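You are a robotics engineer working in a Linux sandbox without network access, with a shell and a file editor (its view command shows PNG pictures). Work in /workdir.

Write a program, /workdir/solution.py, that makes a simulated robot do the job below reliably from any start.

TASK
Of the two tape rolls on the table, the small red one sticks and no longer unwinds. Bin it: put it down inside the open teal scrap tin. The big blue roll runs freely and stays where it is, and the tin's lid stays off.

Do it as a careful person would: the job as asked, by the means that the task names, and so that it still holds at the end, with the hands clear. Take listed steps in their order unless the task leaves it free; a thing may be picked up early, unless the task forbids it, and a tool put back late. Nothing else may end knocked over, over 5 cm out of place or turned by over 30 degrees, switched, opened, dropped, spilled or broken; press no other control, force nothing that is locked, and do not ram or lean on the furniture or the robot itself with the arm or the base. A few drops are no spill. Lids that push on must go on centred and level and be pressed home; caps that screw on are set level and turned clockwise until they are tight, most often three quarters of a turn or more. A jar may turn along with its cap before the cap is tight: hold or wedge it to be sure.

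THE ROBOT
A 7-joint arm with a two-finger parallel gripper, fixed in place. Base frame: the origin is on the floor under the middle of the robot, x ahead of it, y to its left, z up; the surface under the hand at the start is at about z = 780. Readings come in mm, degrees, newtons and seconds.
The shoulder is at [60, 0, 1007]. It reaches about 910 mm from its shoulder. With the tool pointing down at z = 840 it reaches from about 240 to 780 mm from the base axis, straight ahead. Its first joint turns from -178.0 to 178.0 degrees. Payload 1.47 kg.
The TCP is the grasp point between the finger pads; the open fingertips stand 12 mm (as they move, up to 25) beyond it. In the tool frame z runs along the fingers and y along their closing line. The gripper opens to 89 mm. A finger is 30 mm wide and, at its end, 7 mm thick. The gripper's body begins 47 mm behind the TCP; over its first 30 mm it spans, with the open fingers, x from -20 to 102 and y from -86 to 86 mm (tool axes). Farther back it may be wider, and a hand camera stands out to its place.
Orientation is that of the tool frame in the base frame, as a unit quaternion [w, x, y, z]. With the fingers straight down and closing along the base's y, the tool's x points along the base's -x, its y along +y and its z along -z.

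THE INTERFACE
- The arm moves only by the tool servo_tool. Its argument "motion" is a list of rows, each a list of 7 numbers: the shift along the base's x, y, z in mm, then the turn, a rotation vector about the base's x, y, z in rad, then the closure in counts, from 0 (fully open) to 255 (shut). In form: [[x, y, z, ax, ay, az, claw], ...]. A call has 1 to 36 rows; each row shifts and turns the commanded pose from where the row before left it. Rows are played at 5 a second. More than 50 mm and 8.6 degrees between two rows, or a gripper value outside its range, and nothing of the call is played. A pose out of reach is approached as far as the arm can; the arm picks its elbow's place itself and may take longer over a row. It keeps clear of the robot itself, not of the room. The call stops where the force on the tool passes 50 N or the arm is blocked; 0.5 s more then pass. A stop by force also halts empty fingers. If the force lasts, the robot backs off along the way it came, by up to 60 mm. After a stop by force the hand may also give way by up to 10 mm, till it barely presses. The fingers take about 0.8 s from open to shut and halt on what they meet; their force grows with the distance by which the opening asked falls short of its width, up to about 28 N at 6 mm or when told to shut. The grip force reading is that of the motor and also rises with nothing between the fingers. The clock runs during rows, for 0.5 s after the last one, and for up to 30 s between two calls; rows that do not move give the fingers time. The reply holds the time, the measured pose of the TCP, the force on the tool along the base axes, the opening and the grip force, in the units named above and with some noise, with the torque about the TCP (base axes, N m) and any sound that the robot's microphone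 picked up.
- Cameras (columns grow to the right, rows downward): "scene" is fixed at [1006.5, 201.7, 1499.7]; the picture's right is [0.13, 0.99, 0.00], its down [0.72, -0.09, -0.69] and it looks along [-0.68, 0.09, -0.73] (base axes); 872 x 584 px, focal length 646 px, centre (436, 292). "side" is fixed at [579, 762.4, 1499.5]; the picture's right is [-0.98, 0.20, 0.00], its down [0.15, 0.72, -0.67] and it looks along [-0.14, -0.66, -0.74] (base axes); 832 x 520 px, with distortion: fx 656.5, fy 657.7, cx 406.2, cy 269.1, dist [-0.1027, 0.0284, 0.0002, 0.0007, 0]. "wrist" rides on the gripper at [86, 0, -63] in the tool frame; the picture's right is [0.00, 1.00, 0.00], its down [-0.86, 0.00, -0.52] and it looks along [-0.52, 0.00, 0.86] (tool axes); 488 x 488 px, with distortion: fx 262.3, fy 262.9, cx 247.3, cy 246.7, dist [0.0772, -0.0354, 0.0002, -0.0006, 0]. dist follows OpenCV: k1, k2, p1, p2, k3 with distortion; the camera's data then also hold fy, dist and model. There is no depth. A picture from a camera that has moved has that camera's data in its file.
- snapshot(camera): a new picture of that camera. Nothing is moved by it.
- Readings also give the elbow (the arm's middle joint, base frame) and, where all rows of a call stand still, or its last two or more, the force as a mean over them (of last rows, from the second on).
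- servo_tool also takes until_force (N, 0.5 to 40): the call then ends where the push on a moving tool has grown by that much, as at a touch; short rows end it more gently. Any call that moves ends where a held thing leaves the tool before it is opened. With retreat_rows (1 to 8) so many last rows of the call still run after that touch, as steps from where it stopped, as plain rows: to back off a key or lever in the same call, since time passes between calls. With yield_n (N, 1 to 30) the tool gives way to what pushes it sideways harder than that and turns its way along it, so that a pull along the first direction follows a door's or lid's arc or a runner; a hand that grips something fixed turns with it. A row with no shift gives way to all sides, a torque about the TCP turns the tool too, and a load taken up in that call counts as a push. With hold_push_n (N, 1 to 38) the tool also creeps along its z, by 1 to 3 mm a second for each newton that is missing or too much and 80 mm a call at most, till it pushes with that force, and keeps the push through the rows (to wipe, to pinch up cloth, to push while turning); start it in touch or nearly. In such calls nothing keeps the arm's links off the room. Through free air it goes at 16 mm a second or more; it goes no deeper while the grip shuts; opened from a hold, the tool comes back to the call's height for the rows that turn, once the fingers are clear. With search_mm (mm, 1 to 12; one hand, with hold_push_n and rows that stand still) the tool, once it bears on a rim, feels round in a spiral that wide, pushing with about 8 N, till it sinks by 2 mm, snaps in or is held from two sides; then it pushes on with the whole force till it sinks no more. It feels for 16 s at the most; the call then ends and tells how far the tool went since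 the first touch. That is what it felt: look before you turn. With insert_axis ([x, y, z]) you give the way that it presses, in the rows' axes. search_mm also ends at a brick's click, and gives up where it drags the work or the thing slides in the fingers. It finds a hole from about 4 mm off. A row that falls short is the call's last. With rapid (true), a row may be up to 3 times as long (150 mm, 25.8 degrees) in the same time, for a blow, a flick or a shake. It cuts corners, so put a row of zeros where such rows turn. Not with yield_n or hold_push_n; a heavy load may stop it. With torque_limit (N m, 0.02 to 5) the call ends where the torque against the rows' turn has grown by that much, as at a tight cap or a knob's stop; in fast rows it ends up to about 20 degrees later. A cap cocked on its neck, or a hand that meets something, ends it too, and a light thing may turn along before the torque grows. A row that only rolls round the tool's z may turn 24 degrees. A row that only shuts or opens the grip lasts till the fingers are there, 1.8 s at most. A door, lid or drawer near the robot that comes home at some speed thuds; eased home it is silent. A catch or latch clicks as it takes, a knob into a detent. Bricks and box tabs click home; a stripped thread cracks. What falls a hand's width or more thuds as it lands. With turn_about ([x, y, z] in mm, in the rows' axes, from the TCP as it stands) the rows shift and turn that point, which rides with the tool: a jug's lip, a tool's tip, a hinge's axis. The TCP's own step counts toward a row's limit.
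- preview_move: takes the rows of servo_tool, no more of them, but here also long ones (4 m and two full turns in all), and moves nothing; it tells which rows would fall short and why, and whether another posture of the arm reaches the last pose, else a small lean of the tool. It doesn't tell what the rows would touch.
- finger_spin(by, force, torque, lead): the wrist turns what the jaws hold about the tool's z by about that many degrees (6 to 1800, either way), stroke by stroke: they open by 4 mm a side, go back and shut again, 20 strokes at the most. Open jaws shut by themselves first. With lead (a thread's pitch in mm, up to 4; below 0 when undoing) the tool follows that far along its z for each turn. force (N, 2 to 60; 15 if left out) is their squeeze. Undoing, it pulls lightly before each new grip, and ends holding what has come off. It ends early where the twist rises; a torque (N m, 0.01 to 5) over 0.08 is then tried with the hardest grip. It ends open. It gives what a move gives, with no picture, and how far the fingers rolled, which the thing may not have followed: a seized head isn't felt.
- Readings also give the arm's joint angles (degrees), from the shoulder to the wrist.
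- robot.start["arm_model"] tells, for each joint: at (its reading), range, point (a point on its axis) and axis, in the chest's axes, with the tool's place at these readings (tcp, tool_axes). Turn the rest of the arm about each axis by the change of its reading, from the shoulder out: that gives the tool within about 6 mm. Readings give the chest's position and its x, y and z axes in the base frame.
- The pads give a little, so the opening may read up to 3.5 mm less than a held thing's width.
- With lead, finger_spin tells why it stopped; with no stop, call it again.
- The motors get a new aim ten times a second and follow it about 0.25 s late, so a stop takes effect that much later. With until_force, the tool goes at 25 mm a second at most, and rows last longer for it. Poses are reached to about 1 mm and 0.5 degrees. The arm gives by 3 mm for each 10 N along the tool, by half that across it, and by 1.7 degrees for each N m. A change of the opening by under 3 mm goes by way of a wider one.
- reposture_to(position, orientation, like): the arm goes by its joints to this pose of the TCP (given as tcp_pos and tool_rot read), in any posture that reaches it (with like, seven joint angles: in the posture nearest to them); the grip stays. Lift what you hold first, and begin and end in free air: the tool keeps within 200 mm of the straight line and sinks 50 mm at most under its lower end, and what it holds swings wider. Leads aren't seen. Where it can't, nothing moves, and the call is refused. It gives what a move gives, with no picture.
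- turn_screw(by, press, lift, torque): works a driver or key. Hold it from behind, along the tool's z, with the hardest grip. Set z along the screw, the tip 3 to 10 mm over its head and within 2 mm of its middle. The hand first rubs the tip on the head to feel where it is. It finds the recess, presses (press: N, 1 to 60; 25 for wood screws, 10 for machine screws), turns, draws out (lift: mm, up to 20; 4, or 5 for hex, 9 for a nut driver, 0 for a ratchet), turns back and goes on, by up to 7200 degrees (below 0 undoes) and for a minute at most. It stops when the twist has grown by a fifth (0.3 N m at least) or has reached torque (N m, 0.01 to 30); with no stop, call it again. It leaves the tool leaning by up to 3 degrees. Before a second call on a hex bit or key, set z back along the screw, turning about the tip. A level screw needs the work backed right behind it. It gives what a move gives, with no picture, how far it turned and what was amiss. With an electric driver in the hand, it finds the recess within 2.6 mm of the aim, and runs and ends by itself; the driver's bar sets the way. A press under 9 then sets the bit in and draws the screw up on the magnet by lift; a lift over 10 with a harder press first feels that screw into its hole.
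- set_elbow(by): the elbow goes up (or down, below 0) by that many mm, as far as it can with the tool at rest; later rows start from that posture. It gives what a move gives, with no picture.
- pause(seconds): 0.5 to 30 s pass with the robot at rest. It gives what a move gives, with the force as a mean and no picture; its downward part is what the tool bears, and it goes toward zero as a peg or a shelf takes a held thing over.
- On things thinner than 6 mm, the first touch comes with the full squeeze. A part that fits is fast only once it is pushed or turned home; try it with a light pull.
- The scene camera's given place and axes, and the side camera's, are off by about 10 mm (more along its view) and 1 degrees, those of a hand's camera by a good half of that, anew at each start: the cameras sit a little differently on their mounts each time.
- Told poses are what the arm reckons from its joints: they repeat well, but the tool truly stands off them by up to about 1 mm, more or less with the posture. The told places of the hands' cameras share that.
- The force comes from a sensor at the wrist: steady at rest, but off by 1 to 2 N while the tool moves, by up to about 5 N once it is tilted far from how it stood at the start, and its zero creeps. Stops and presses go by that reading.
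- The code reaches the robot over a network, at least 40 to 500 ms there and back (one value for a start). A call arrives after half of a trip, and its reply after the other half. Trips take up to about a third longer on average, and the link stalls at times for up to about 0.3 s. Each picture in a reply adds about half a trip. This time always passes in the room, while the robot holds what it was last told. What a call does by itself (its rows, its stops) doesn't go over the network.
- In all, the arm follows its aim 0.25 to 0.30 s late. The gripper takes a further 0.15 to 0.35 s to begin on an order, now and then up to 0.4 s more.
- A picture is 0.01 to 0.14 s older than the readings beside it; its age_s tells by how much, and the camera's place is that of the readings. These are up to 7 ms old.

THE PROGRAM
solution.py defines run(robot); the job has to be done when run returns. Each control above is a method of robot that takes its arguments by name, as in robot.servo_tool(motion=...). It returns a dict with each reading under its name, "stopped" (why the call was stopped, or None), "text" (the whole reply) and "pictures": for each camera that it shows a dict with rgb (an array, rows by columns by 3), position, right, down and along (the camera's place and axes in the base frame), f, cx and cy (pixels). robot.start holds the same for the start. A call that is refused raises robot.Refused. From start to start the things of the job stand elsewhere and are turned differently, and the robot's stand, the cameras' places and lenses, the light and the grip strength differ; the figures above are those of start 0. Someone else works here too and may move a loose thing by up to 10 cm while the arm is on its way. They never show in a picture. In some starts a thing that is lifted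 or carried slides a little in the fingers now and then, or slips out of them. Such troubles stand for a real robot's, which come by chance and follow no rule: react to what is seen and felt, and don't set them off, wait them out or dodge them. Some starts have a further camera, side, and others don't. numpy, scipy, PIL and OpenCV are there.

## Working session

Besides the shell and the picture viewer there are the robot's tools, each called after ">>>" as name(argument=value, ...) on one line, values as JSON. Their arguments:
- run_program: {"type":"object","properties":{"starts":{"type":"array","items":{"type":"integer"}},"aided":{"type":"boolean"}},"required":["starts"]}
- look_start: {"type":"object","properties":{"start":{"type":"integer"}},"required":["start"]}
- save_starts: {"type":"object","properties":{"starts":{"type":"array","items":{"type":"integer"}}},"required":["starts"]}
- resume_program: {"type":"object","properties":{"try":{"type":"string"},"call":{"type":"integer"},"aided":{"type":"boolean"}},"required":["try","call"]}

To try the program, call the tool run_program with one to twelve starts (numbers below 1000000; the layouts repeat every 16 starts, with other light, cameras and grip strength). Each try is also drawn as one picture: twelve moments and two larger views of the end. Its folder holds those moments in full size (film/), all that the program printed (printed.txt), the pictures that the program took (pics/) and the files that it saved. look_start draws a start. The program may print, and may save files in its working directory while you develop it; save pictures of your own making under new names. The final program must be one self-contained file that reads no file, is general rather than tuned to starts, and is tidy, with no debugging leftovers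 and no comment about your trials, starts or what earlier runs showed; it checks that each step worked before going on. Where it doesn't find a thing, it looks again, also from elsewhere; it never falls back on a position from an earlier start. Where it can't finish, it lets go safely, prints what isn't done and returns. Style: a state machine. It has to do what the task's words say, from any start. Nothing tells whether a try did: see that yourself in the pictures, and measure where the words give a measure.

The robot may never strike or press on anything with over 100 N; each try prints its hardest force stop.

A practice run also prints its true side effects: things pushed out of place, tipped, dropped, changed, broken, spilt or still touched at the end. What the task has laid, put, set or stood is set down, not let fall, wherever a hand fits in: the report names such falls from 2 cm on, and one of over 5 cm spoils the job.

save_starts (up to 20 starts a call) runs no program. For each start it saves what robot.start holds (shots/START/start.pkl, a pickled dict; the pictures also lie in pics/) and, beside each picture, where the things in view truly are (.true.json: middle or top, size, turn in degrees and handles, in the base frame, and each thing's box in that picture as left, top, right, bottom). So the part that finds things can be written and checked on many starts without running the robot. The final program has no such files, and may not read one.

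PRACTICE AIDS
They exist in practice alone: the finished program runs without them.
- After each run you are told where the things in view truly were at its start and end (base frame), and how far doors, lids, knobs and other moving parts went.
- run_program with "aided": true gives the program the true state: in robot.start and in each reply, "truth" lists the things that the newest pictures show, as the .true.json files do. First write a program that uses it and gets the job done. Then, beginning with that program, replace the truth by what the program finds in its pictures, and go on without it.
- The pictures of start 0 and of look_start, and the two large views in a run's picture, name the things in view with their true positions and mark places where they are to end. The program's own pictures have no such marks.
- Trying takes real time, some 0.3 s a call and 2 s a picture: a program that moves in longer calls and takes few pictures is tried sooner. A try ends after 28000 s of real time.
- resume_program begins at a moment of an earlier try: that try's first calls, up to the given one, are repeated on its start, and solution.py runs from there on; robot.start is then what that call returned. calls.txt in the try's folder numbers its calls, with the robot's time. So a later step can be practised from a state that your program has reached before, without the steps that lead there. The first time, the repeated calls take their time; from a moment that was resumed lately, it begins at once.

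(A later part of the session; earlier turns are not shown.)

```bash
cd /workdir; md5sum solution.py dev/clean.py; ls; ls runs 2>/dev/null | tail -40; cat dev/close.py
```

```text
d391288b10355e89c4f49953b8772797  solution.py
d391288b10355e89c4f49953b8772797  dev/clean.py
dev
pics
runs
shots
solution.py
start0
023_start109
023_start110
023_start111
023_start112
024_start33
024_start34
024_start35
024_start36
024_start39
024_start40
024_start41
024_start43
024_start45
024_start46
024_start47
024_start48
025_start113
025_start114
025_start115
025_start116
025_start117
025_start118
025_start119
025_start120
025_start121
025_start122
025_start123
025_start124
026_start125
026_start126
026_start127
026_start128
026_start131
026_start135
026_start136
026_start137
026_start141
026_start142
026_start143
026_start144
import sys,glob,json,os
from PIL import Image, ImageDraw
rows=[]
for r in sys.argv[2:]:
    row=[]
    for f in sorted(glob.glob(f'../runs/{r}/pics/*wrist*.json')):
        if 'true' in f: continue
        d=json.load(open(f)); z=d['position'][2]
        if z<1075 and not os.path.basename(f).startswith('000'):
            p=[q for q in glob.glob(f[:-5]+'.*') if not q.endswith('json')]
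            if z<1030: row.append((p[0],z))
    rows.append((r,row))
S=150; n=max(len(r[1]) for r in rows)
sheet=Image.new('RGB',(S*n,S*len(rows)))
for i,(r,row) in enumerate(rows):
    for j,(p,z) in enumerate(row):
        im=Image.open(p).convert('RGB').crop((74,120,414,460)).resize((S,S)); ImageDraw.Draw(im).text((2,2),f'{r[9:]} #{os.path.basename(p)[:3]} z{z:.0f}',fill='yellow'); sheet.paste(im,(j*S,i*S))
sheet.save(sys.argv[1]); print(sheet.size)
```

```bash
cd /workdir/dev; python3 close.py close.png 025_start113 025_start114 025_start121 025_start123 026_start126 026_start127 026_start143 026_start144 026_start137; for r in ../runs/025_* ../runs/026_*; do echo "$r calls=$(wc -l < $r/calls.txt) printed: $(cat $r/printed.txt | tr '\n' '|')"; done; ls ../runs/026_start144; cat ../solution.py
```

```text
(1200, 1350)
../runs/025_start113 calls=72 printed: Done: the red roll lies in the tin.|
../runs/025_start114 calls=74 printed: Done: the red roll lies in the tin.|
../runs/025_start115 calls=51 printed: Done: the red roll lies in the tin.|
../runs/025_start116 calls=53 printed: Done: the red roll lies in the tin.|
../runs/025_start117 calls=51 printed: Done: the red roll lies in the tin.|
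../runs/025_start118 calls=51 printed: Done: the red roll lies in the tin.|
../runs/025_start119 calls=53 printed: Done: the red roll lies in the tin.|
../runs/025_start120 calls=51 printed: Done: the red roll lies in the tin.|
../runs/025_start121 calls=58 printed: Done: the red roll lies in the tin.|
../runs/025_start122 calls=52 printed: Done: the red roll lies in the tin.|
../runs/025_start123 calls=106 printed: Done: the red roll lies in the tin.|
../runs/025_start124 calls=53 printed: Done: the red roll lies in the tin.|
../runs/026_start125 calls=53 printed: Done: the red roll lies in the tin.|
../runs/026_start126 calls=74 printed: Done: the red roll lies in the tin.|
../runs/026_start127 calls=73 printed: Done: the red roll lies in the tin.|
../runs/026_start128 calls=51 printed: Done: the red roll lies in the tin.|
../runs/026_start131 calls=50 printed: Done: the red roll lies in the tin.|
../runs/026_start135 calls=53 printed: Done: the red roll lies in the tin.|
../runs/026_start136 calls=50 printed: Done: the red roll lies in the tin.|
../runs/026_start137 calls=83 printed: Done: the red roll lies in the tin.|
../runs/026_start141 calls=52 printed: Done: the red roll lies in the tin.|
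../runs/026_start142 calls=53 printed: Done: the red roll lies in the tin.|
../runs/026_start143 calls=73 printed: Done: the red roll lies in the tin.|
../runs/026_start144 calls=117 printed: Done: the red roll lies in the tin.|
calls.txt
film
film.png
pics
printed.txt
solution.py
"""Put the small red tape roll down inside the open teal scrap tin.

The tin is too narrow for a hand that spans the whole roll, so the roll is
pinched by its wall, with one finger in its hole. Lengths are in mm, angles
in degrees unless a name says otherwise.
"""
from collections import Counter, namedtuple
from contextlib import suppress
from enum import Enum, auto
from itertools import product

import cv2
import numpy as np
from scipy.ndimage import map_coordinates
from scipy.optimize import least_squares
from scipy.sparse import coo_matrix
from scipy.sparse.csgraph import connected_components
from scipy.spatial import ConvexHull, cKDTree
from scipy.spatial.transform import Rotation

UP = np.array([0.0, 0.0, 1.0])
BENCH_Z = 780.0

# A cylinder as it shows in pictures: coloured outside, but for a disc on its end faces.
Shape = namedtuple("Shape", "colour radius height disc")
ROLL = Shape("red", 30.6, 18.2, 20.0)
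TIN = Shape("teal", 47.0, 78.2, 47.0)

# The roll and the tin as the hand meets them: radii, and heights over the tin's foot.
ROLL_HOLE = 18.0
TIN_BORE = 44.0
TIN_WALL = 4.0
TIN_RIM = 80.0
TIN_FLOOR = 4.0

Thing = namedtuple("Thing", "centre axis")


# ---------------------------------------------------------------- geometry

def unit(v):
    return v / (np.linalg.norm(v, axis=-1, keepdims=True) + 1e-12)


def turn(axis, degrees):
    return Rotation.from_rotvec(np.radians(degrees) * np.asarray(axis, float)).as_matrix()


def heading(degrees):
    return np.array([np.cos(np.radians(degrees)), np.sin(np.radians(degrees)), 0.0])


def wrap(degrees):
    return (degrees + 180.0) % 360.0 - 180.0


def frame_about(axis):
    """A rotation matrix whose third column is the axis."""
    first = unit(np.cross(np.eye(3)[np.argmin(np.abs(axis))], axis))
    return np.column_stack([first, np.cross(axis, first), axis])


def circle(count):
    angles = np.arange(count) * 2 * np.pi / count
    return np.column_stack([np.cos(angles), np.sin(angles), np.zeros(count)])


def rest_height(shape, axis):
    """Height of a cylinder's centre over its lowest point."""
    upright = min(abs(axis[2]), 1.0)
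    return shape.height / 2 * upright + shape.radius * np.sqrt(1 - upright ** 2)


# -------------------------------------------------------------------- hand

FINGER_HALF_WIDTH = 15.0


def finger_joint(width):
    """y and z of a finger's root joint in the tool frame, at this opening."""
    y = width / 2 + 26.0
    return y, np.sqrt(55.0 ** 2 - (y - 35.0) ** 2) - 90.9


def fingertip_z(width):
    return finger_joint(width)[1] + 61.0


def hand_parts(width):
    """Corners of the convex parts of the hand in the tool frame; fingers first."""
    pad = width / 2
    jy, jz = finger_joint(width)
    crank = np.arctan2(jy - 35.0, jz + 90.9) + np.radians(32.0)
    elbow = (35.0 + 54.0 * np.sin(crank), 54.0 * np.cos(crank) - 90.9)
    linkage = [
        (FINGER_HALF_WIDTH, [(pad, jz + 61), (pad + 7, jz + 61), (pad + 11, jz + 25), (pad, jz + 20)]),
        (13.0, [(pad + 1, jz + 22), (pad + 10, jz + 25), (pad + 22, jz + 12), (26, -80), (14, -76)]),
        (8.0, [(pad + 20, jz + 14), (pad + 31, jz + 4.5), elbow, (42, -94), (28, -90)]),
    ]
    parts = [np.array([(x, side * y, z) for x in (-half, half) for y, z in outline])
             for half, outline in linkage for side in (-1, 1)]
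    parts.append(np.array([(sx * x, sy * y, z) for sx in (-1, 1) for sy in (-1, 1)
                           for x, y, z in ((17, 48, -47), (24, 56, -80), (38, 50, -150))], float))
    parts.append(np.array(list(product((68, 104), (-18, 18), (-46, -82))), float))
    parts.append(np.array([(x + dx, y, z) for x, z in ((86, -70), (30, -135))
                           for dx in (-10, 10) for y in (-8, 8)], float))
    parts.append(np.array(list(product((-60, -25), (-18, 18), (-70, -112))), float))
    parts.append(np.vstack([46 * circle(10) + [0, 0, z] for z in (-150, -290)]))
    return parts


# ------------------------------------------------------------------ vision

CAMERA_PLACE = np.array([86.0, 0.0, -63.0])
CAMERA_AXES = np.column_stack([[0, 1, 0], unit(np.array([-0.856, 0, -0.517])),
                               unit(np.array([-0.517, 0, 0.856]))])
ROLL_AXES = [UP] + [heading(degrees) for degrees in range(0, 180, 30)]
WIDE_REACHES = (18, 9, 5, 3)


class Mount:
    """What is known of the hand camera's true seat: a shift and a turn (rad) in its axes."""

    def __init__(self):
        self.offset = np.zeros(6)
        self.weight = np.diag(1 / np.array([4.0, 4.0, 5.0, 0.01, 0.01, 0.01]))

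    def adopt(self, other):
        self.offset, self.weight = other.offset, other.weight


class View:
    """An undistorted picture with its camera. Hand pictures get a mount and the parts that block them."""

    def __init__(self, picture, mount=None, parts=()):
        self.K = np.array([[picture["f"], 0, picture["cx"]],
                           [0, picture.get("fy", picture["f"]), picture["cy"]], [0, 0, 1.0]])
        self.told_place = np.array(picture["position"], float)
        self.told_axes = Rotation.from_matrix(np.column_stack(
            [picture["right"], picture["down"], picture["along"]])).as_matrix()
        self.mount = mount
        raw = np.ascontiguousarray(picture["rgb"]).astype(np.float32)
        self.size = raw.shape[1::-1]
        maps = cv2.initUndistortRectifyMap(self.K, np.array(picture.get("dist", np.zeros(5)), float),
                                           None, self.K, self.size, cv2.CV_32FC1)
        rgb = cv2.remap(raw, *maps, cv2.INTER_CUBIC, borderMode=cv2.BORDER_REPLICATE).clip(0, 255)
        self.open = ((maps[0] > 1) & (maps[0] < self.size[0] - 2)
                     & (maps[1] > 1) & (maps[1] < self.size[1] - 2))
        if mount is not None:
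            self.open &= ~self._hand_mask(parts)
        self.grey = rgb.mean(axis=2)
        plain = self.open & (self.grey > 50) & (self.grey < 220) & (np.ptp(rgb, axis=2) < 0.45 * self.grey)
        if plain.any():
            cast = np.median(rgb[plain] / self.grey[plain, None], axis=0)
            rgb = rgb / cast.astype(np.float32)
        red, green, blue = cv2.split(cv2.GaussianBlur(rgb, (0, 0), 0.8))
        self.tone = {"red": red - green, "teal": green - red}
        self.mask = {
            "red": (red - green > 0.27 * (red + green) + 5) & (green - blue < 0.36 * (red - blue)) & self.open,
            "teal": ((green - red > 0.11 * (red + green) + 3) & (blue - green < 0.35 * (green - red))
                     & (green - blue < 0.9 * (green - red)) & self.open),
        }

    def _hand_mask(self, parts):
        shift, spin = self.mount.offset[:3], Rotation.from_rotvec(self.mount.offset[3:]).as_matrix()
        mask = np.zeros(self.size[::-1], np.uint8)
        for part in parts:
            local = ((part - CAMERA_PLACE) @ CAMERA_AXES - shift) @ spin
            pixels = local @ self.K.T
            pixels = pixels[:, :2] / np.maximum(pixels[:, 2:], 5.0)
            cv2.fillConvexPoly(mask, cv2.convexHull(pixels.round().astype(np.int32)), 1)
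        margin = 6 if self.mount.offset.any() else 18
        return cv2.dilate(mask, cv2.getStructuringElement(cv2.MORPH_ELLIPSE, (2 * margin + 1,) * 2)) > 0

    def pose(self, offset=None):
        if self.mount is None:
            return self.told_place, self.told_axes
        offset = self.mount.offset if offset is None else offset
        return (self.told_place + self.told_axes @ offset[:3],
                self.told_axes @ Rotation.from_rotvec(offset[3:]).as_matrix())

    def project(self, points, offset=None):
        place, axes = self.pose(offset)
        pixels = (points - place) @ axes @ self.K.T
        return pixels[..., :2] / np.maximum(pixels[..., 2:], 1.0)

    def on_level(self, pixels, z):
        """Where the rays through these pixels meet the level z."""
        place, axes = self.pose()
        rays = np.insert(np.asarray(pixels, float), 2, 1.0, axis=-1) @ np.linalg.inv(self.K).T @ axes.T
        return place + rays * ((z - place[2]) / np.minimum(rays[..., 2], -1e-3))[..., None]

    @staticmethod
    def sample(image, pixels):
        return map_coordinates(image.astype(np.float32), [pixels[..., 1], pixels[..., 0]], order=1)


def match_colour(view, shape, thing, slack):
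    """Slide the shape's drawn colour over the picture: the best overlap (0 to 1) and its shift."""
    ring = circle(32) @ frame_about(thing.axis).T
    facing = np.sign((view.pose()[0] - thing.centre) @ thing.axis)
    end = facing * thing.axis * shape.height / 2
    body = view.project(thing.centre + np.vstack([shape.radius * ring + end, shape.radius * ring - end]))
    disc = view.project(thing.centre + shape.disc * ring + end)
    extent = np.ptp(body, axis=0).max()
    middle = body.mean(axis=0)
    if not 12 < extent < 420 or (middle < 0).any() or (middle >= view.size).any():
        return 0.0, np.zeros(2)
    corner = np.floor(body.min(axis=0) - 0.12 * extent).astype(int)
    size = np.ceil(body.max(axis=0) + 0.12 * extent).astype(int) - corner
    drawn = np.zeros(size[::-1], np.uint8)
    for outline, value in ((body, 1), (disc, 0)):
        cv2.fillConvexPoly(drawn, cv2.convexHull(((outline - corner) * 16).astype(np.int32)), value, shift=4)
    near = cv2.dilate(drawn, np.ones((int(0.24 * extent) | 1,) * 2, np.uint8))
    inner = disc.mean(axis=0) + 0.8 * (disc - disc.mean(axis=0))
    cv2.fillConvexPoly(near, cv2.convexHull((inner - corner).round().astype(np.int32)), 4)
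    reach = int(slack * extent / (2 * shape.radius)) + 1
    shift = np.float32([[1, 0, reach - corner[0]], [0, 1, reach - corner[1]]])
    coloured, visible = (cv2.warpAffine(image.astype(np.float32), shift, tuple(size + 2 * reach))
                         for image in (view.mask[shape.colour], view.open))
    both, seen, around = (cv2.matchTemplate(image, template.astype(np.float32), cv2.TM_CCORR)
                          for image, template in ((coloured, drawn), (visible, drawn), (coloured, near)))
    overlap = both / (np.maximum(seen, 0.6 * drawn.sum()) + around - both + 0.02 * (near > 0).sum())
    row, column = np.unravel_index(np.argmax(overlap), overlap.shape)
    return float(overlap[row, column]), np.array([column, row]) - reach


def spot(view, shape, axes):
    """Scored guesses at the shape standing on the bench, one for each patch of its colour."""
    stats, middles = cv2.connectedComponentsWithStats(view.mask[shape.colour].astype(np.uint8))[2:]
    guesses = []
    for area, middle in zip(stats[1:, cv2.CC_STAT_AREA], middles[1:]):
        point = view.on_level(middle, BENCH_Z + shape.height / 2)
        true_area = area * (np.linalg.norm(point - view.pose()[0]) / view.K[0, 0]) ** 2
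        if not 250 < true_area < 20 * shape.radius ** 2 or np.hypot(*point[:2]) > 1150:
            continue
        tries = []
        for axis in axes:
            level = BENCH_Z + rest_height(shape, axis)
            centre = view.on_level(middle, level)
            for slack in (1.2 * shape.radius, 0.3 * shape.radius):
                score, shift = match_colour(view, shape, Thing(centre, axis), slack)
                centre = view.on_level(view.project(centre) + shift, level)
            tries.append((score, Thing(centre, axis)))
        guesses.append(max(tries, key=lambda scored: scored[0]))
    return [guess for guess in guesses if guess[0] > 0.25]


def find(views, shape, axes):
    """Places where the views agree on the shape, best first, as (weight, thing)."""
    guesses = [(score, thing, view) for view in views for score, thing in spot(view, shape, axes)]
    places = []
    for score, thing, _ in sorted(guesses, key=lambda guess: -guess[0]):
        if all(np.linalg.norm(thing.centre - other.centre) > 60 for _, other in places):
            votes = {id(view): s for s, other, view in sorted(guesses, key=lambda guess: guess[0])
                     if np.linalg.norm(thing.centre - other.centre) <= 60}
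            places.append((sum(s ** 3 for s in votes.values()), thing))
    return sorted(places, key=lambda place: -place[0])


def leaning_roll(views, near):
    """A guess at a roll that rests on something: where the views' rays meet, with the axis that fits best."""
    matrix, vector, count = np.zeros((3, 3)), np.zeros(3), 0
    for view in views:
        spots = [thing.centre for _, thing in spot(view, ROLL, ROLL_AXES) if np.linalg.norm(thing.centre - near) < 80]
        if spots:
            place = view.pose()[0]
            ray = unit(spots[0] - place)
            across = np.eye(3) - np.outer(ray, ray)
            matrix, vector, count = matrix + across, vector + across @ place, count + 1
    centre = np.linalg.solve(matrix, vector) if count >= 3 else near
    axes = [UP] + [turn(heading(degrees), slope) @ UP for slope in (20, 40, 60, 80) for degrees in range(0, 360, 30)]
    return max((Thing(centre, axis) for axis in axes),
               key=lambda roll: sum(match_colour(view, ROLL, roll, 6.0)[0] for view in views))


def outline(view, shape, thing):
    """Points of the shape's visible edges in its own frame, with their normals in the picture.

    The normals point away from the colour. The last result marks edges that have colour on one side.
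< truncated lines 312-939 >
...often")
                state = State.GIVE_UP
            state = self.step(state)

    def step(self, state):
        try:
            return getattr(self, state.name.lower())()
        except (self.robot.Refused, ValueError) as error:
            self.troubles.append(f"the step {state.name} failed ({error})")
            return {State.GIVE_UP: State.DONE, State.RECOVER: State.GIVE_UP}.get(state, State.RECOVER)

    def after_trouble(self, trouble, state):
        """Note a trouble and go on in the given state, unless that trouble keeps coming back."""
        self.troubles.append(trouble)
        return state if self.troubles.count(trouble) < 4 else State.GIVE_UP

    # What is known of the bench.

    def wanted(self):
        return (TIN, [UP]) if self.tin is None else (ROLL, ROLL_AXES)

    def clutter(self):
        """Points on everything but the tin and the red roll."""
        points = np.vstack([np.zeros((0, 3)), *self.clouds.values()])
        return points if self.tin is None else clear_of(self.tin, points)

    def obstacles(self):
        if self.tin is None:
            return self.clutter()
        return np.vstack([self.clutter(), cylinder_points(TIN, self.tin, 72, (-0.5, 0, 0.5, 1))])

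    def measure(self, views, shape, axes):
        """The thing near the guess whose edges fit the views, if any. It also calibrates the hand camera."""
        for _, guess in find(views, shape, axes)[:3]:
            if np.linalg.norm(guess.centre - self.guess.centre) > 130:
                continue
            if shape is TIN:
                thing, shares, mount = fit(views, TIN, guess, 2.0, 1.0, calibrate=True)
                fits = np.median(shares) > 0.7
            else:
                free = fit(views, ROLL, leaning_roll(views, guess.centre), 20.0, 30.0)
                thing, shares, mount = fit(views, ROLL, guess, 2.0, 10.0, calibrate=True)
                if free[1].mean() > shares.mean() + 0.03:
                    thing, shares, mount = fit(views, ROLL, free[0], 5.0, 10.0, calibrate=True)
                fits = np.sort(shares)[-2] > 0.7
            if fits:
                self.arm.mount.adopt(mount)
                return Thing(thing.centre, UP) if abs(thing.axis[2]) > np.cos(np.radians(2.5)) else thing
        return None

    def measure_held(self, picture):
        """Update where the roll sits in the fingers; false if it isn't seen there."""
        view = self.arm.hand_view(picture)
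        pivot = (fingertip_z(self.arm.width) - 5) * UP
        best_share, best = 0.0, None
        for tip, sag, slide in product((0, 12, -12, 28, -28), (0, 9, -9), (0, 6)):
            rotation = turn([0, 1, 0], tip) @ turn([1, 0, 0], sag)
            guess = Thing(pivot + rotation @ (self.held.centre - pivot) + slide * UP, rotation @ self.held.axis)
            roll, shares, _ = fit([view], ROLL, in_base(guess, self.arm.pose), 20.0, 20.0, reaches=WIDE_REACHES)
            if shares[0] > best_share + 0.02:
                best_share, best = shares[0], roll
            if best_share > 0.93:
                break
        if best_share > 0.5:
            self.held = in_tool(best, self.arm.pose)
        return best_share > 0.5

    def measure_tin(self, view):
        """Update the tin's place from one view; false if it isn't there.

        A held roll hides much of it, so less of its outline will do if that lies where it is expected.
        """
        tin, shares, _ = fit([view], TIN, self.tin, 0.3, 0.3, reaches=WIDE_REACHES)
        enough = 0.3 if np.linalg.norm(tin.centre - self.tin.centre) < 4 else 0.5
        self.tin = Thing(tin.centre, UP) if shares[0] > enough else None
        return self.tin is not None

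    # Moves that several states share.

    def rise(self):
        """Take the hand up into free air."""
        hand = Hand(self.arm.width, self.held)
        if hand.lowest(self.arm.pose) > LEVELS[-2]:
            return True
        for level in LEVELS[::-1]:
            gap, corners = way_up(hand, self.arm.pose, level, self.obstacles())
            if gap > -20:
                return self.thread(corners) or (not self.arm.stopped and hand.lowest(self.arm.pose) > LEVELS[1])
        return False

    def go_look(self, pose):
        """Go to a lookout; false if something was in the way."""
        return self.rise() and (self.arm.fly(pose) or not self.arm.stopped)

    def thread(self, corners):
        return all(self.arm.creep(corner, 10.0) for corner in corners)

    def route(self, hand, goals, beyond, levels, least_gap=MIN_GAP):
        """The corners up and down of a clear way through the goals, if the arm can follow it and go beyond."""
        obstacles = self.obstacles()
        gap, up, down = plan_route(hand, self.arm.pose, goals[0], obstacles, levels)
        down = down + goals[1:]
        clear = min(gap, hand.path_gap(through(goals), obstacles)) >= least_gap
        return (up, down) if clear and self.arm.can_follow([*up, *down, beyond]) else None

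    def travel(self, up, down):
        return self.thread(up) and self.arm.fly(down[0]) and self.thread(down[1:])

    def set_down(self):
        """Lay the roll where it was taken, and let go once it touches."""
        hover = shifted(self.grasp.pose, self.grasp.retreat)
        _, up, down = plan_route(Hand(self.arm.width, self.held), self.arm.pose, hover, self.obstacles(), LEVELS)
        self.travel(up, down)
        self.arm.creep(Pose(self.arm.pose.place * [1, 1, 0] + BENCH_Z * UP, self.arm.pose.axes), 2.5)
        self.arm.open_to(self.grasp.opening)
        self.held = None
        self.arm.creep(shifted(self.arm.pose, self.grasp.retreat))

    # The states.

    def find(self):
        """Pick the likeliest place of what is wanted next: first the tin, then the roll."""
        shape, axes = self.wanted()
        pictures = self.first_pictures or {camera: self.arm.picture(camera) for camera in self.cameras}
        self.first_pictures = None
        views = [self.arm.hand_view(picture, self.held) if camera == "wrist" else View(picture)
                 for camera, picture in pictures.items()]
        best_weight, self.guess = 0.03, None
        for weight, thing in find(views, shape, axes):
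            weight *= 0.2 ** sum(missed is shape and np.linalg.norm(place - thing.centre) < 45
                                 for missed, place in self.misses)
            if weight > best_weight:
                best_weight, self.guess = weight, thing
        return State.LOOK_AROUND if self.guess is None else State.SURVEY

    def look_around(self):
        """Show the hand camera another part of the bench; that also uncovers what the arm hid."""
        if not self.lookouts:
            self.troubles.append(f"the {'tin' if self.tin is None else 'roll'} was not found")
            return State.GIVE_UP
        return State.FIND if self.go_look(lookout(self.lookouts.pop(0), 0.0, 1100.0)) else State.RECOVER

    def survey(self):
        """View the guessed place from five sides; measure the thing there and map what stands near it."""
        shape, axes = self.wanted()
        views = []
        for spin in SURVEY_SPINS * (1 if self.arm.spin > 0 else -1):
            if not self.go_look(lookout(self.guess.centre, spin)):
                return State.RECOVER
            views.append(self.arm.hand_view(self.arm.picture(), self.held))
        thing = self.measure(views, shape, axes)
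        if thing is None:
            self.misses.append((shape, self.guess.centre))
            return State.FIND
        if shape is TIN:
            self.tin = thing
        else:
            self.roll = thing
        self.surveyed = self.surveyed[-len(views):] + views
        self.clouds[shape] = clear_of(self.tin, map_obstacles(views, self.surveyed))
        if shape is TIN and self.held is None:
            return State.FIND if self.grasp is None else State.VERIFY
        self.arm.straighten()
        return State.APPROACH if shape is ROLL else State.CARRY

    def approach(self):
        """Choose a pinch that clears everything, and bring the fingers just over the roll."""
        for maker, settings in sorted(plan_grasps(self.roll, self.obstacles()), key=self.failed_choices.count):
            grasp = maker(self.roll, *settings)
            route = self.route(Hand(grasp.opening), [shifted(grasp.pose, grasp.retreat)], grasp.pose, LEVELS[::-1])
            if route:
                break
        else:
            return self.after_trouble("the hand found no free way to the roll", State.RECOVER)
        self.choice = (maker, settings)
        self.arm.open_to(grasp.opening)
        if self.travel(*route):
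            return State.PINCH
        self.failed_choices.append(self.choice)
        return State.RECOVER

    def pinch(self):
        """Measure the roll from close by, go down round its wall and shut the fingers."""
        views = self.surveyed[-len(SURVEY_SPINS):] + [self.arm.hand_view(self.arm.picture())]
        roll, shares, mount = fit(views, ROLL, self.roll, 2.0, 3.0, calibrate=True)
        if shares[-1] < 0.45:
            self.failed_choices.append(self.choice)
            return State.RECOVER
        self.arm.mount.adopt(mount)
        maker, settings = self.choice
        self.grasp = maker(roll, *settings)
        hover = shifted(self.grasp.pose, self.grasp.retreat)
        if self.arm.creep(hover) and self.arm.creep(self.grasp.pose, 2.5):
            self.arm.shut()
            if self.arm.grips():
                self.held, self.released = in_tool(roll, self.arm.pose), False
                return State.LIFT
            self.arm.open_to(self.grasp.opening)
        self.failed_choices.append(self.choice)
        self.arm.creep(hover)
        return State.RECOVER

    def lift(self):
        """Lift the roll a little and see how it sits in the fingers."""
        lifted = self.arm.creep(shifted(self.arm.pose, self.grasp.retreat))
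        if not self.arm.grips():
            return State.RECOVER
        return State.CARRY if lifted and self.measure_held(self.arm.picture()) else State.PUT_BACK

    def carry(self):
        """Choose how the roll goes deepest into the tin, and bring it over the rim.

        Where there is room it stays level till it is over the tin: a roll that falls aslant runs away.
        """
        hand = Hand(self.arm.width, self.held)
        for placing, entry in plan_placings(self.held, self.arm.width, self.tin, self.clutter(), self.arm.spin):
            route = None
            if np.linalg.norm(entry.place - self.arm.pose.place) > 60:
                route = self.route(hand, [levelled(entry, self.held), entry], placing, LEVELS, 10.0)
            route = route or self.route(hand, [entry], placing, LEVELS)
            if route:
                break
        else:
            return self.after_trouble("the hand found no free way into the tin", State.PUT_BACK)
        self.placing, self.entry = placing, entry
        return State.AIM if self.travel(*route) and self.arm.grips() else State.RECOVER

    def aim(self):
        """Measure the roll and the tin once more, and correct for what has shifted."""
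        held, tin, picture = self.held, self.tin, self.arm.picture()
        if not self.measure_held(picture):
            return State.PUT_BACK
        if not self.measure_tin(self.arm.hand_view(picture, self.held)):
            if all(np.linalg.norm(place - tin.centre) > 5 for place in self.doubted):
                self.doubted.append(tin.centre)
                return State.FIND
            self.tin = tin        # a new survey has found it here again; the roll only hides it
        slid = (np.linalg.norm(self.held.centre - held.centre)
                + 0.5 * ROLL.radius * np.linalg.norm(np.cross(self.held.axis, held.axis)))
        moved = (self.tin.centre - tin.centre) * [1, 1, 0]
        if slid > 2.5 or np.linalg.norm(moved) > 6:
            return State.CARRY
        self.placing, self.entry = shifted(self.placing, moved), shifted(self.entry, moved)
        return State.LOWER if self.arm.creep(self.entry) else State.RECOVER

    def lower(self):
        """Take the roll down into the tin; a touch well above the planned depth sends it back up."""
        self.arm.creep(self.placing, 3.0)
        if not self.arm.grips():
            return State.RECOVER
        if self.arm.pose.place[2] - self.placing.place[2] > 8:
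            return State.AIM if self.arm.creep(self.entry) and self.arm.grips() else State.RECOVER
        if self.arm.stopped:
            self.arm.creep(shifted(self.arm.pose, 2 * UP))
        return State.RELEASE

    def release(self):
        """Open no wider than the rim allows, draw the fingers straight up, and see that they are empty."""
        self.arm.open_to(self.arm.width + RELEASE_WIDENING)
        self.arm.creep(shifted(self.arm.pose, 5 * UP), 2.5)
        self.arm.open_to(max(PINCH_OPENING, self.arm.width + 4))
        self.arm.creep(self.entry)
        view = self.arm.hand_view(self.arm.picture())
        if match_colour(view, ROLL, in_base(self.held, self.arm.pose), 12.0)[0] > 0.5:
            self.arm.shut()
            if self.arm.grips():
                return State.AIM
        self.held, self.released = None, True
        return State.VERIFY

    def verify(self):
        """With the hand open and clear, look into the tin."""
        if not self.rise():
            return State.RECOVER
        self.arm.open_to(FULL_OPENING)
        self.go_look(lookout(self.tin.centre, 0.0))
        view = self.arm.hand_view(self.arm.picture())
        if self.measure_tin(view) and red_area_inside(view, self.tin) > 700:
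            print("Done: the red roll lies in the tin." if self.released
                  else "The red roll lies in the tin, but it slipped in before it was set down.")
            return State.DONE
        return State.FIND

    def recover(self):
        """After a touch, a slip or a surprise: go up, and take stock."""
        if self.held is not None and self.arm.grips():
            self.rise()
            return State.FIND if self.tin is None else State.CARRY
        self.held = None
        if self.rise():
            self.arm.open_to(FULL_OPENING)
        return State.FIND if self.tin is None or self.grasp is None else State.VERIFY

    def put_back(self):
        """The roll can't go into the tin as it is held: lay it down, to take it another way."""
        self.failed_choices.append(self.choice)
        self.arm.shut()
        if self.arm.grips():
            self.set_down()
        return State.RECOVER

    def give_up(self):
        """Say what isn't done, let go safely and clear the hand."""
        print(f"Not done: the red roll is not seen in the tin; {'; '.join(dict.fromkeys(self.troubles))}.")
        if self.held is not None and self.arm.grips():
            self.set_down()
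        self.held = None
        self.rise()
        return State.DONE


def run(robot):
    Job(robot).run()
```

View /workdir/dev/close.png

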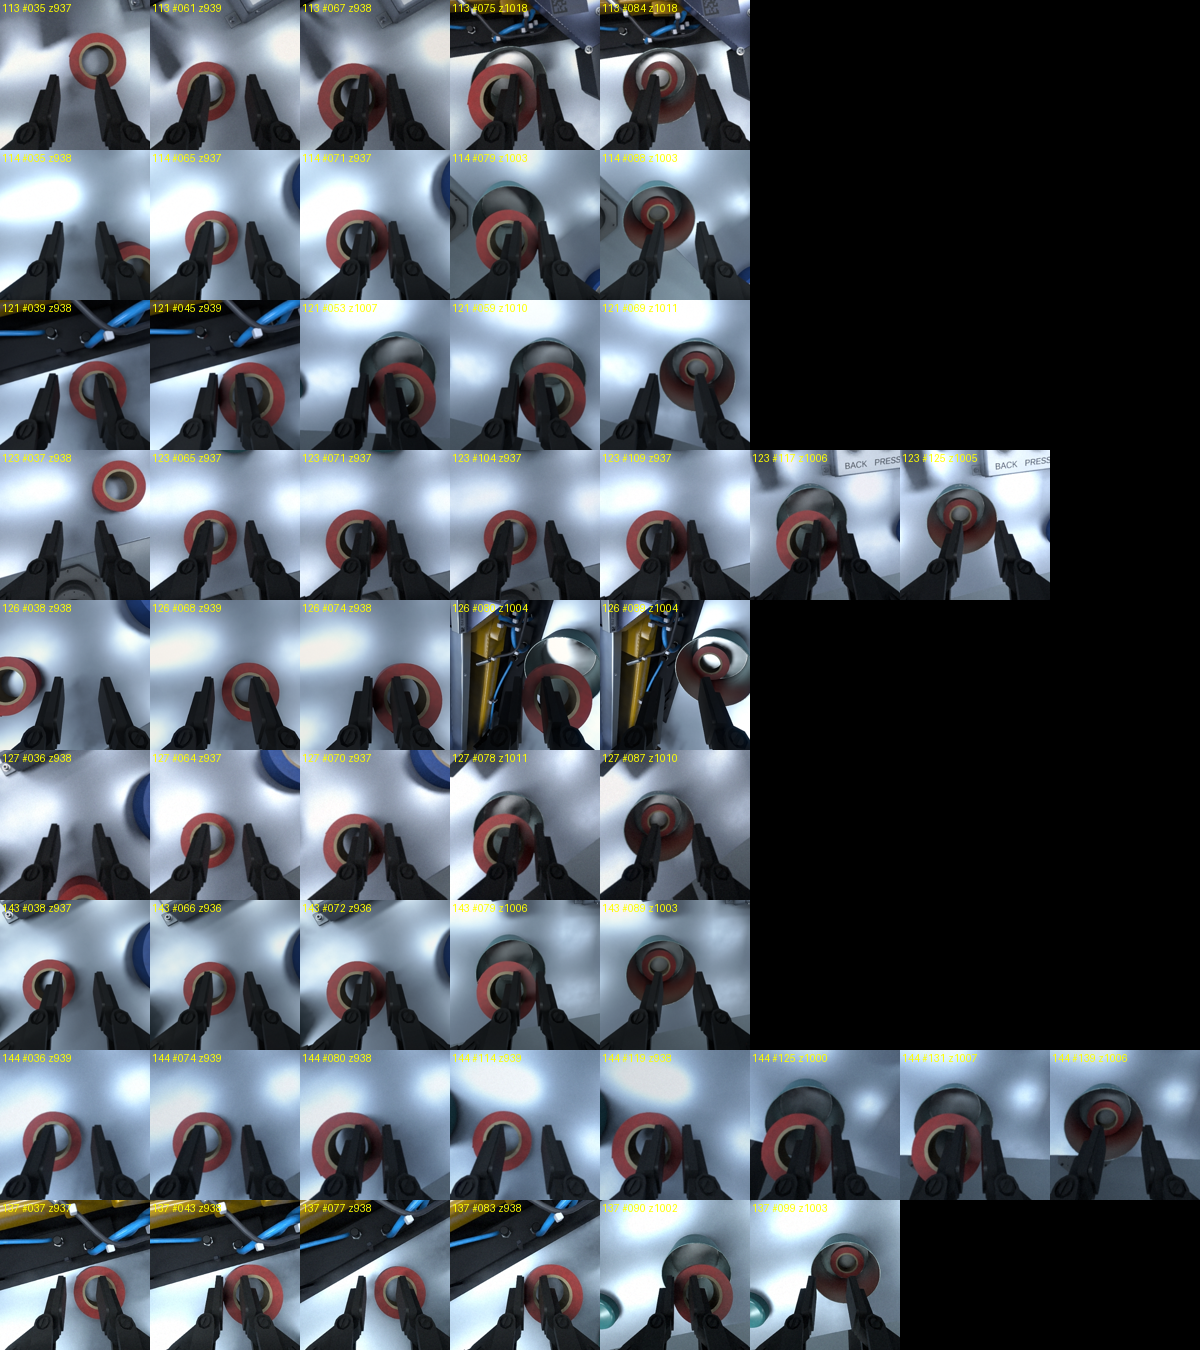

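```bash
cd /workdir/runs; for r in 026_start144 026_start137 025_start123 025_start121; do echo "=== $r"; sed -n '22,125p' $r/calls.txt | cut -c1-210 | grep -v snapshot | head -80; done
```

```text
=== 026_start144
22 35.8 s servo_tool
24 45.5 s reposture_to
25 45.8 s preview_move
26 48.4 s servo_tool
27 50.8 s servo_tool
28 58.8 s servo_tool
30 60.2 s servo_tool
31 62.7 s servo_tool
32 65.3 s servo_tool
33 67.7 s servo_tool
34 75.6 s servo_tool
35 78.4 s servo_tool
36 80.2 s servo_tool
37 83.5 s servo_tool
42 90.3 s servo_tool
44 93.2 s servo_tool
46 96.1 s servo_tool
48 99.0 s servo_tool
50 102.0 s servo_tool
52 109.7 s reposture_to
53 110.0 s preview_move
54 112.5 s servo_tool
55 113.5 s servo_tool
56 115.6 s servo_tool
57 123.6 s servo_tool
59 125.0 s servo_tool
60 127.5 s servo_tool
61 130.1 s servo_tool
62 131.8 s servo_tool
64 134.2 s preview_move
65 137.9 s servo_tool
66 140.7 s servo_tool
67 145.6 s servo_tool
68 148.3 s servo_tool
69 150.0 s servo_tool
70 152.2 s servo_tool
75 158.5 s servo_tool
77 161.4 s servo_tool
79 164.3 s servo_tool
81 167.2 s servo_tool
83 170.1 s servo_tool
85 177.5 s reposture_to
86 178.0 s preview_move
87 180.5 s servo_tool
88 181.5 s servo_tool
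89 184.4 s servo_tool
90 192.4 s servo_tool
92 194.0 s servo_tool
93 196.6 s servo_tool
94 199.0 s servo_tool
95 200.7 s servo_tool
97 203.3 s preview_move
98 207.0 s servo_tool
99 208.9 s servo_tool
100 211.9 s servo_tool
102 214.5 s preview_move
103 215.4 s servo_tool
104 217.0 s servo_tool
105 218.0 s servo_tool
107 219.4 s servo_tool
108 225.5 s servo_tool
109 227.8 s servo_tool
110 229.2 s servo_tool
111 231.3 s servo_tool
112 235.3 s servo_tool
114 240.3 s servo_tool
115 242.8 s servo_tool
116 245.0 s servo_tool
=== 026_start137
22 32.9 s servo_tool
24 42.6 s reposture_to
25 43.9 s preview_move
26 46.3 s servo_tool
27 48.9 s servo_tool
28 56.8 s servo_tool
29 58.4 s servo_tool
31 59.5 s servo_tool
32 61.9 s servo_tool
33 64.1 s servo_tool
34 65.8 s servo_tool
36 68.1 s preview_move
37 71.1 s servo_tool
38 77.4 s servo_tool
39 80.0 s servo_tool
40 81.6 s servo_tool
41 84.6 s servo_tool
46 89.6 s servo_tool
48 92.2 s servo_tool
50 94.8 s servo_tool
52 97.3 s servo_tool
54 100.0 s servo_tool
56 108.3 s reposture_to
57 109.0 s preview_move
58 111.4 s servo_tool
59 114.0 s servo_tool
60 122.1 s servo_tool
62 123.2 s servo_tool
63 125.6 s servo_tool
64 127.8 s servo_tool
65 129.4 s servo_tool
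67 131.8 s preview_move
68 135.4 s servo_tool
69 137.4 s servo_tool
70 138.3 s servo_tool
71 141.1 s servo_tool
73 142.2 s servo_tool
74 148.6 s servo_tool
75 150.6 s servo_tool
76 151.8 s servo_tool
77 153.8 s servo_tool
78 157.8 s servo_tool
80 162.6 s servo_tool
81 165.2 s servo_tool
82 167.2 s servo_tool
=== 025_start123
22 32.4 s servo_tool
24 39.3 s set_elbow
25 43.0 s reposture_to
26 43.1 s preview_move
27 45.5 s servo_tool
28 47.7 s servo_tool
29 55.5 s servo_tool
31 63.5 s servo_tool
32 66.1 s servo_tool
36 70.9 s servo_tool
38 73.4 s servo_tool
40 76.0 s servo_tool
42 78.5 s servo_tool
44 81.0 s servo_tool
46 88.1 s set_elbow
47 90.8 s reposture_to
48 91.0 s preview_move
49 93.4 s servo_tool
50 95.4 s servo_tool
51 103.2 s servo_tool
53 104.2 s servo_tool
54 106.6 s servo_tool
55 109.0 s servo_tool
56 110.6 s servo_tool
58 113.0 s preview_move
59 115.9 s servo_tool
60 121.9 s servo_tool
61 124.7 s servo_tool
62 126.2 s servo_tool
63 127.5 s servo_tool
68 132.2 s servo_tool
70 134.7 s servo_tool
72 137.2 s servo_tool
74 139.8 s servo_tool
76 142.3 s servo_tool
78 150.1 s set_elbow
79 152.8 s reposture_to
80 153.0 s preview_move
81 155.6 s servo_tool
82 157.6 s servo_tool
83 165.4 s servo_tool
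85 166.4 s servo_tool
86 168.8 s servo_tool
87 171.2 s servo_tool
88 172.8 s servo_tool
90 174.7 s preview_move
91 178.3 s servo_tool
92 180.5 s servo_tool
93 181.3 s servo_tool
94 184.3 s servo_tool
96 185.8 s servo_tool
97 191.8 s servo_tool
98 193.8 s servo_tool
99 195.1 s servo_tool
100 196.9 s servo_tool
101 201.5 s servo_tool
103 206.3 s servo_tool
104 209.3 s servo_tool
105 211.1 s servo_tool
=== 025_start121
22 40.0 s servo_tool
24 48.7 s set_elbow
25 51.7 s reposture_to
26 53.8 s preview_move
27 56.6 s servo_tool
28 59.6 s servo_tool
29 67.7 s servo_tool
30 69.7 s servo_tool
32 71.7 s servo_tool
33 74.4 s servo_tool
34 76.9 s servo_tool
35 78.8 s servo_tool
37 81.8 s preview_move
38 86.3 s servo_tool
39 88.4 s servo_tool
40 89.5 s servo_tool
41 92.8 s servo_tool
43 95.8 s preview_move
44 97.0 s servo_tool
45 98.6 s servo_tool
46 99.8 s servo_tool
48 101.6 s servo_tool
49 107.9 s servo_tool
50 110.3 s servo_tool
51 111.8 s servo_tool
52 114.1 s servo_tool
53 118.0 s servo_tool
55 123.5 s servo_tool
56 126.4 s servo_tool
57 128.7 s servo_tool
```

```bash
cd /workdir/runs; ls 026_start144/pics | head -150 | tr '\n' ' '; echo; cat 026_start144/pics/036_wrist.json; echo; python3 - <<'E'
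from PIL import Image, ImageDraw
import glob,os
rs=sorted(glob.glob('025_start*')+glob.glob('026_start*'))
W,H=640,200
sheet=Image.new('RGB',(W*3,H*8))
for i,r in enumerate(rs):
    im=Image.open(r+'/film.png').convert('RGB').crop((0,600,1280,1000)).resize((W,H))
    ImageDraw.Draw(im).text((2,186),r,fill='yellow')
    sheet.paste(im,((i%3)*W,(i//3)*H))
sheet.save('../dev/ends_final.png'); print(sheet.size)
E
```

```text
000_scene.json 000_scene.png 000_side.json 000_side.png 000_wrist.json 000_wrist.png 002_wrist.json 002_wrist.png 005_wrist.json 005_wrist.png 007_wrist.json 007_wrist.png 010_wrist.json 010_wrist.png 012_wrist.json 012_wrist.png 013_scene.json 013_scene.png 014_wrist.json 014_wrist.png 015_side.json 015_side.png 017_wrist.json 017_wrist.png 020_wrist.json 020_wrist.png 022_wrist.json 022_wrist.png 025_wrist.json 025_wrist.png 027_wrist.json 027_wrist.png 036_wrist.json 036_wrist.png 048_wrist.json 048_wrist.png 049_scene.json 049_scene.png 050_wrist.json 050_wrist.png 051_side.json 051_side.png 054_wrist.json 054_wrist.png 056_wrist.json 056_wrist.png 059_wrist.json 059_wrist.png 061_wrist.json 061_wrist.png 064_wrist.json 064_wrist.png 074_wrist.json 074_wrist.png 080_wrist.json 080_wrist.png 090_wrist.json 090_wrist.png 091_scene.json 091_scene.png 092_wrist.json 092_wrist.png 093_side.json 093_side.png 095_wrist.json 095_wrist.png 098_wrist.json 098_wrist.png 100_wrist.json 100_wrist.png 102_wrist.json 102_wrist.png 105_wrist.json 105_wrist.png 114_wrist.json 114_wrist.png 119_wrist.json 119_wrist.png 125_wrist.json 125_wrist.png 131_wrist.json 131_wrist.png 139_wrist.json 139_wrist.png 144_wrist.json 144_wrist.png 
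{"position": [696.4, 217.9, 939.4], "right": [0.2596, -0.9658, 0.0006], "down": [-0.9635, -0.259, -0.068], "along": [0.0657, 0.017, -0.9977], "f": 262.3, "cx": 247.3, "cy": 246.7, "fy": 262.9, "dist": [0.0772, -0.0354, 0.0002, -0.0006, 0], "model": "radial", "age_s": 0.099}
(1920, 1600)
```

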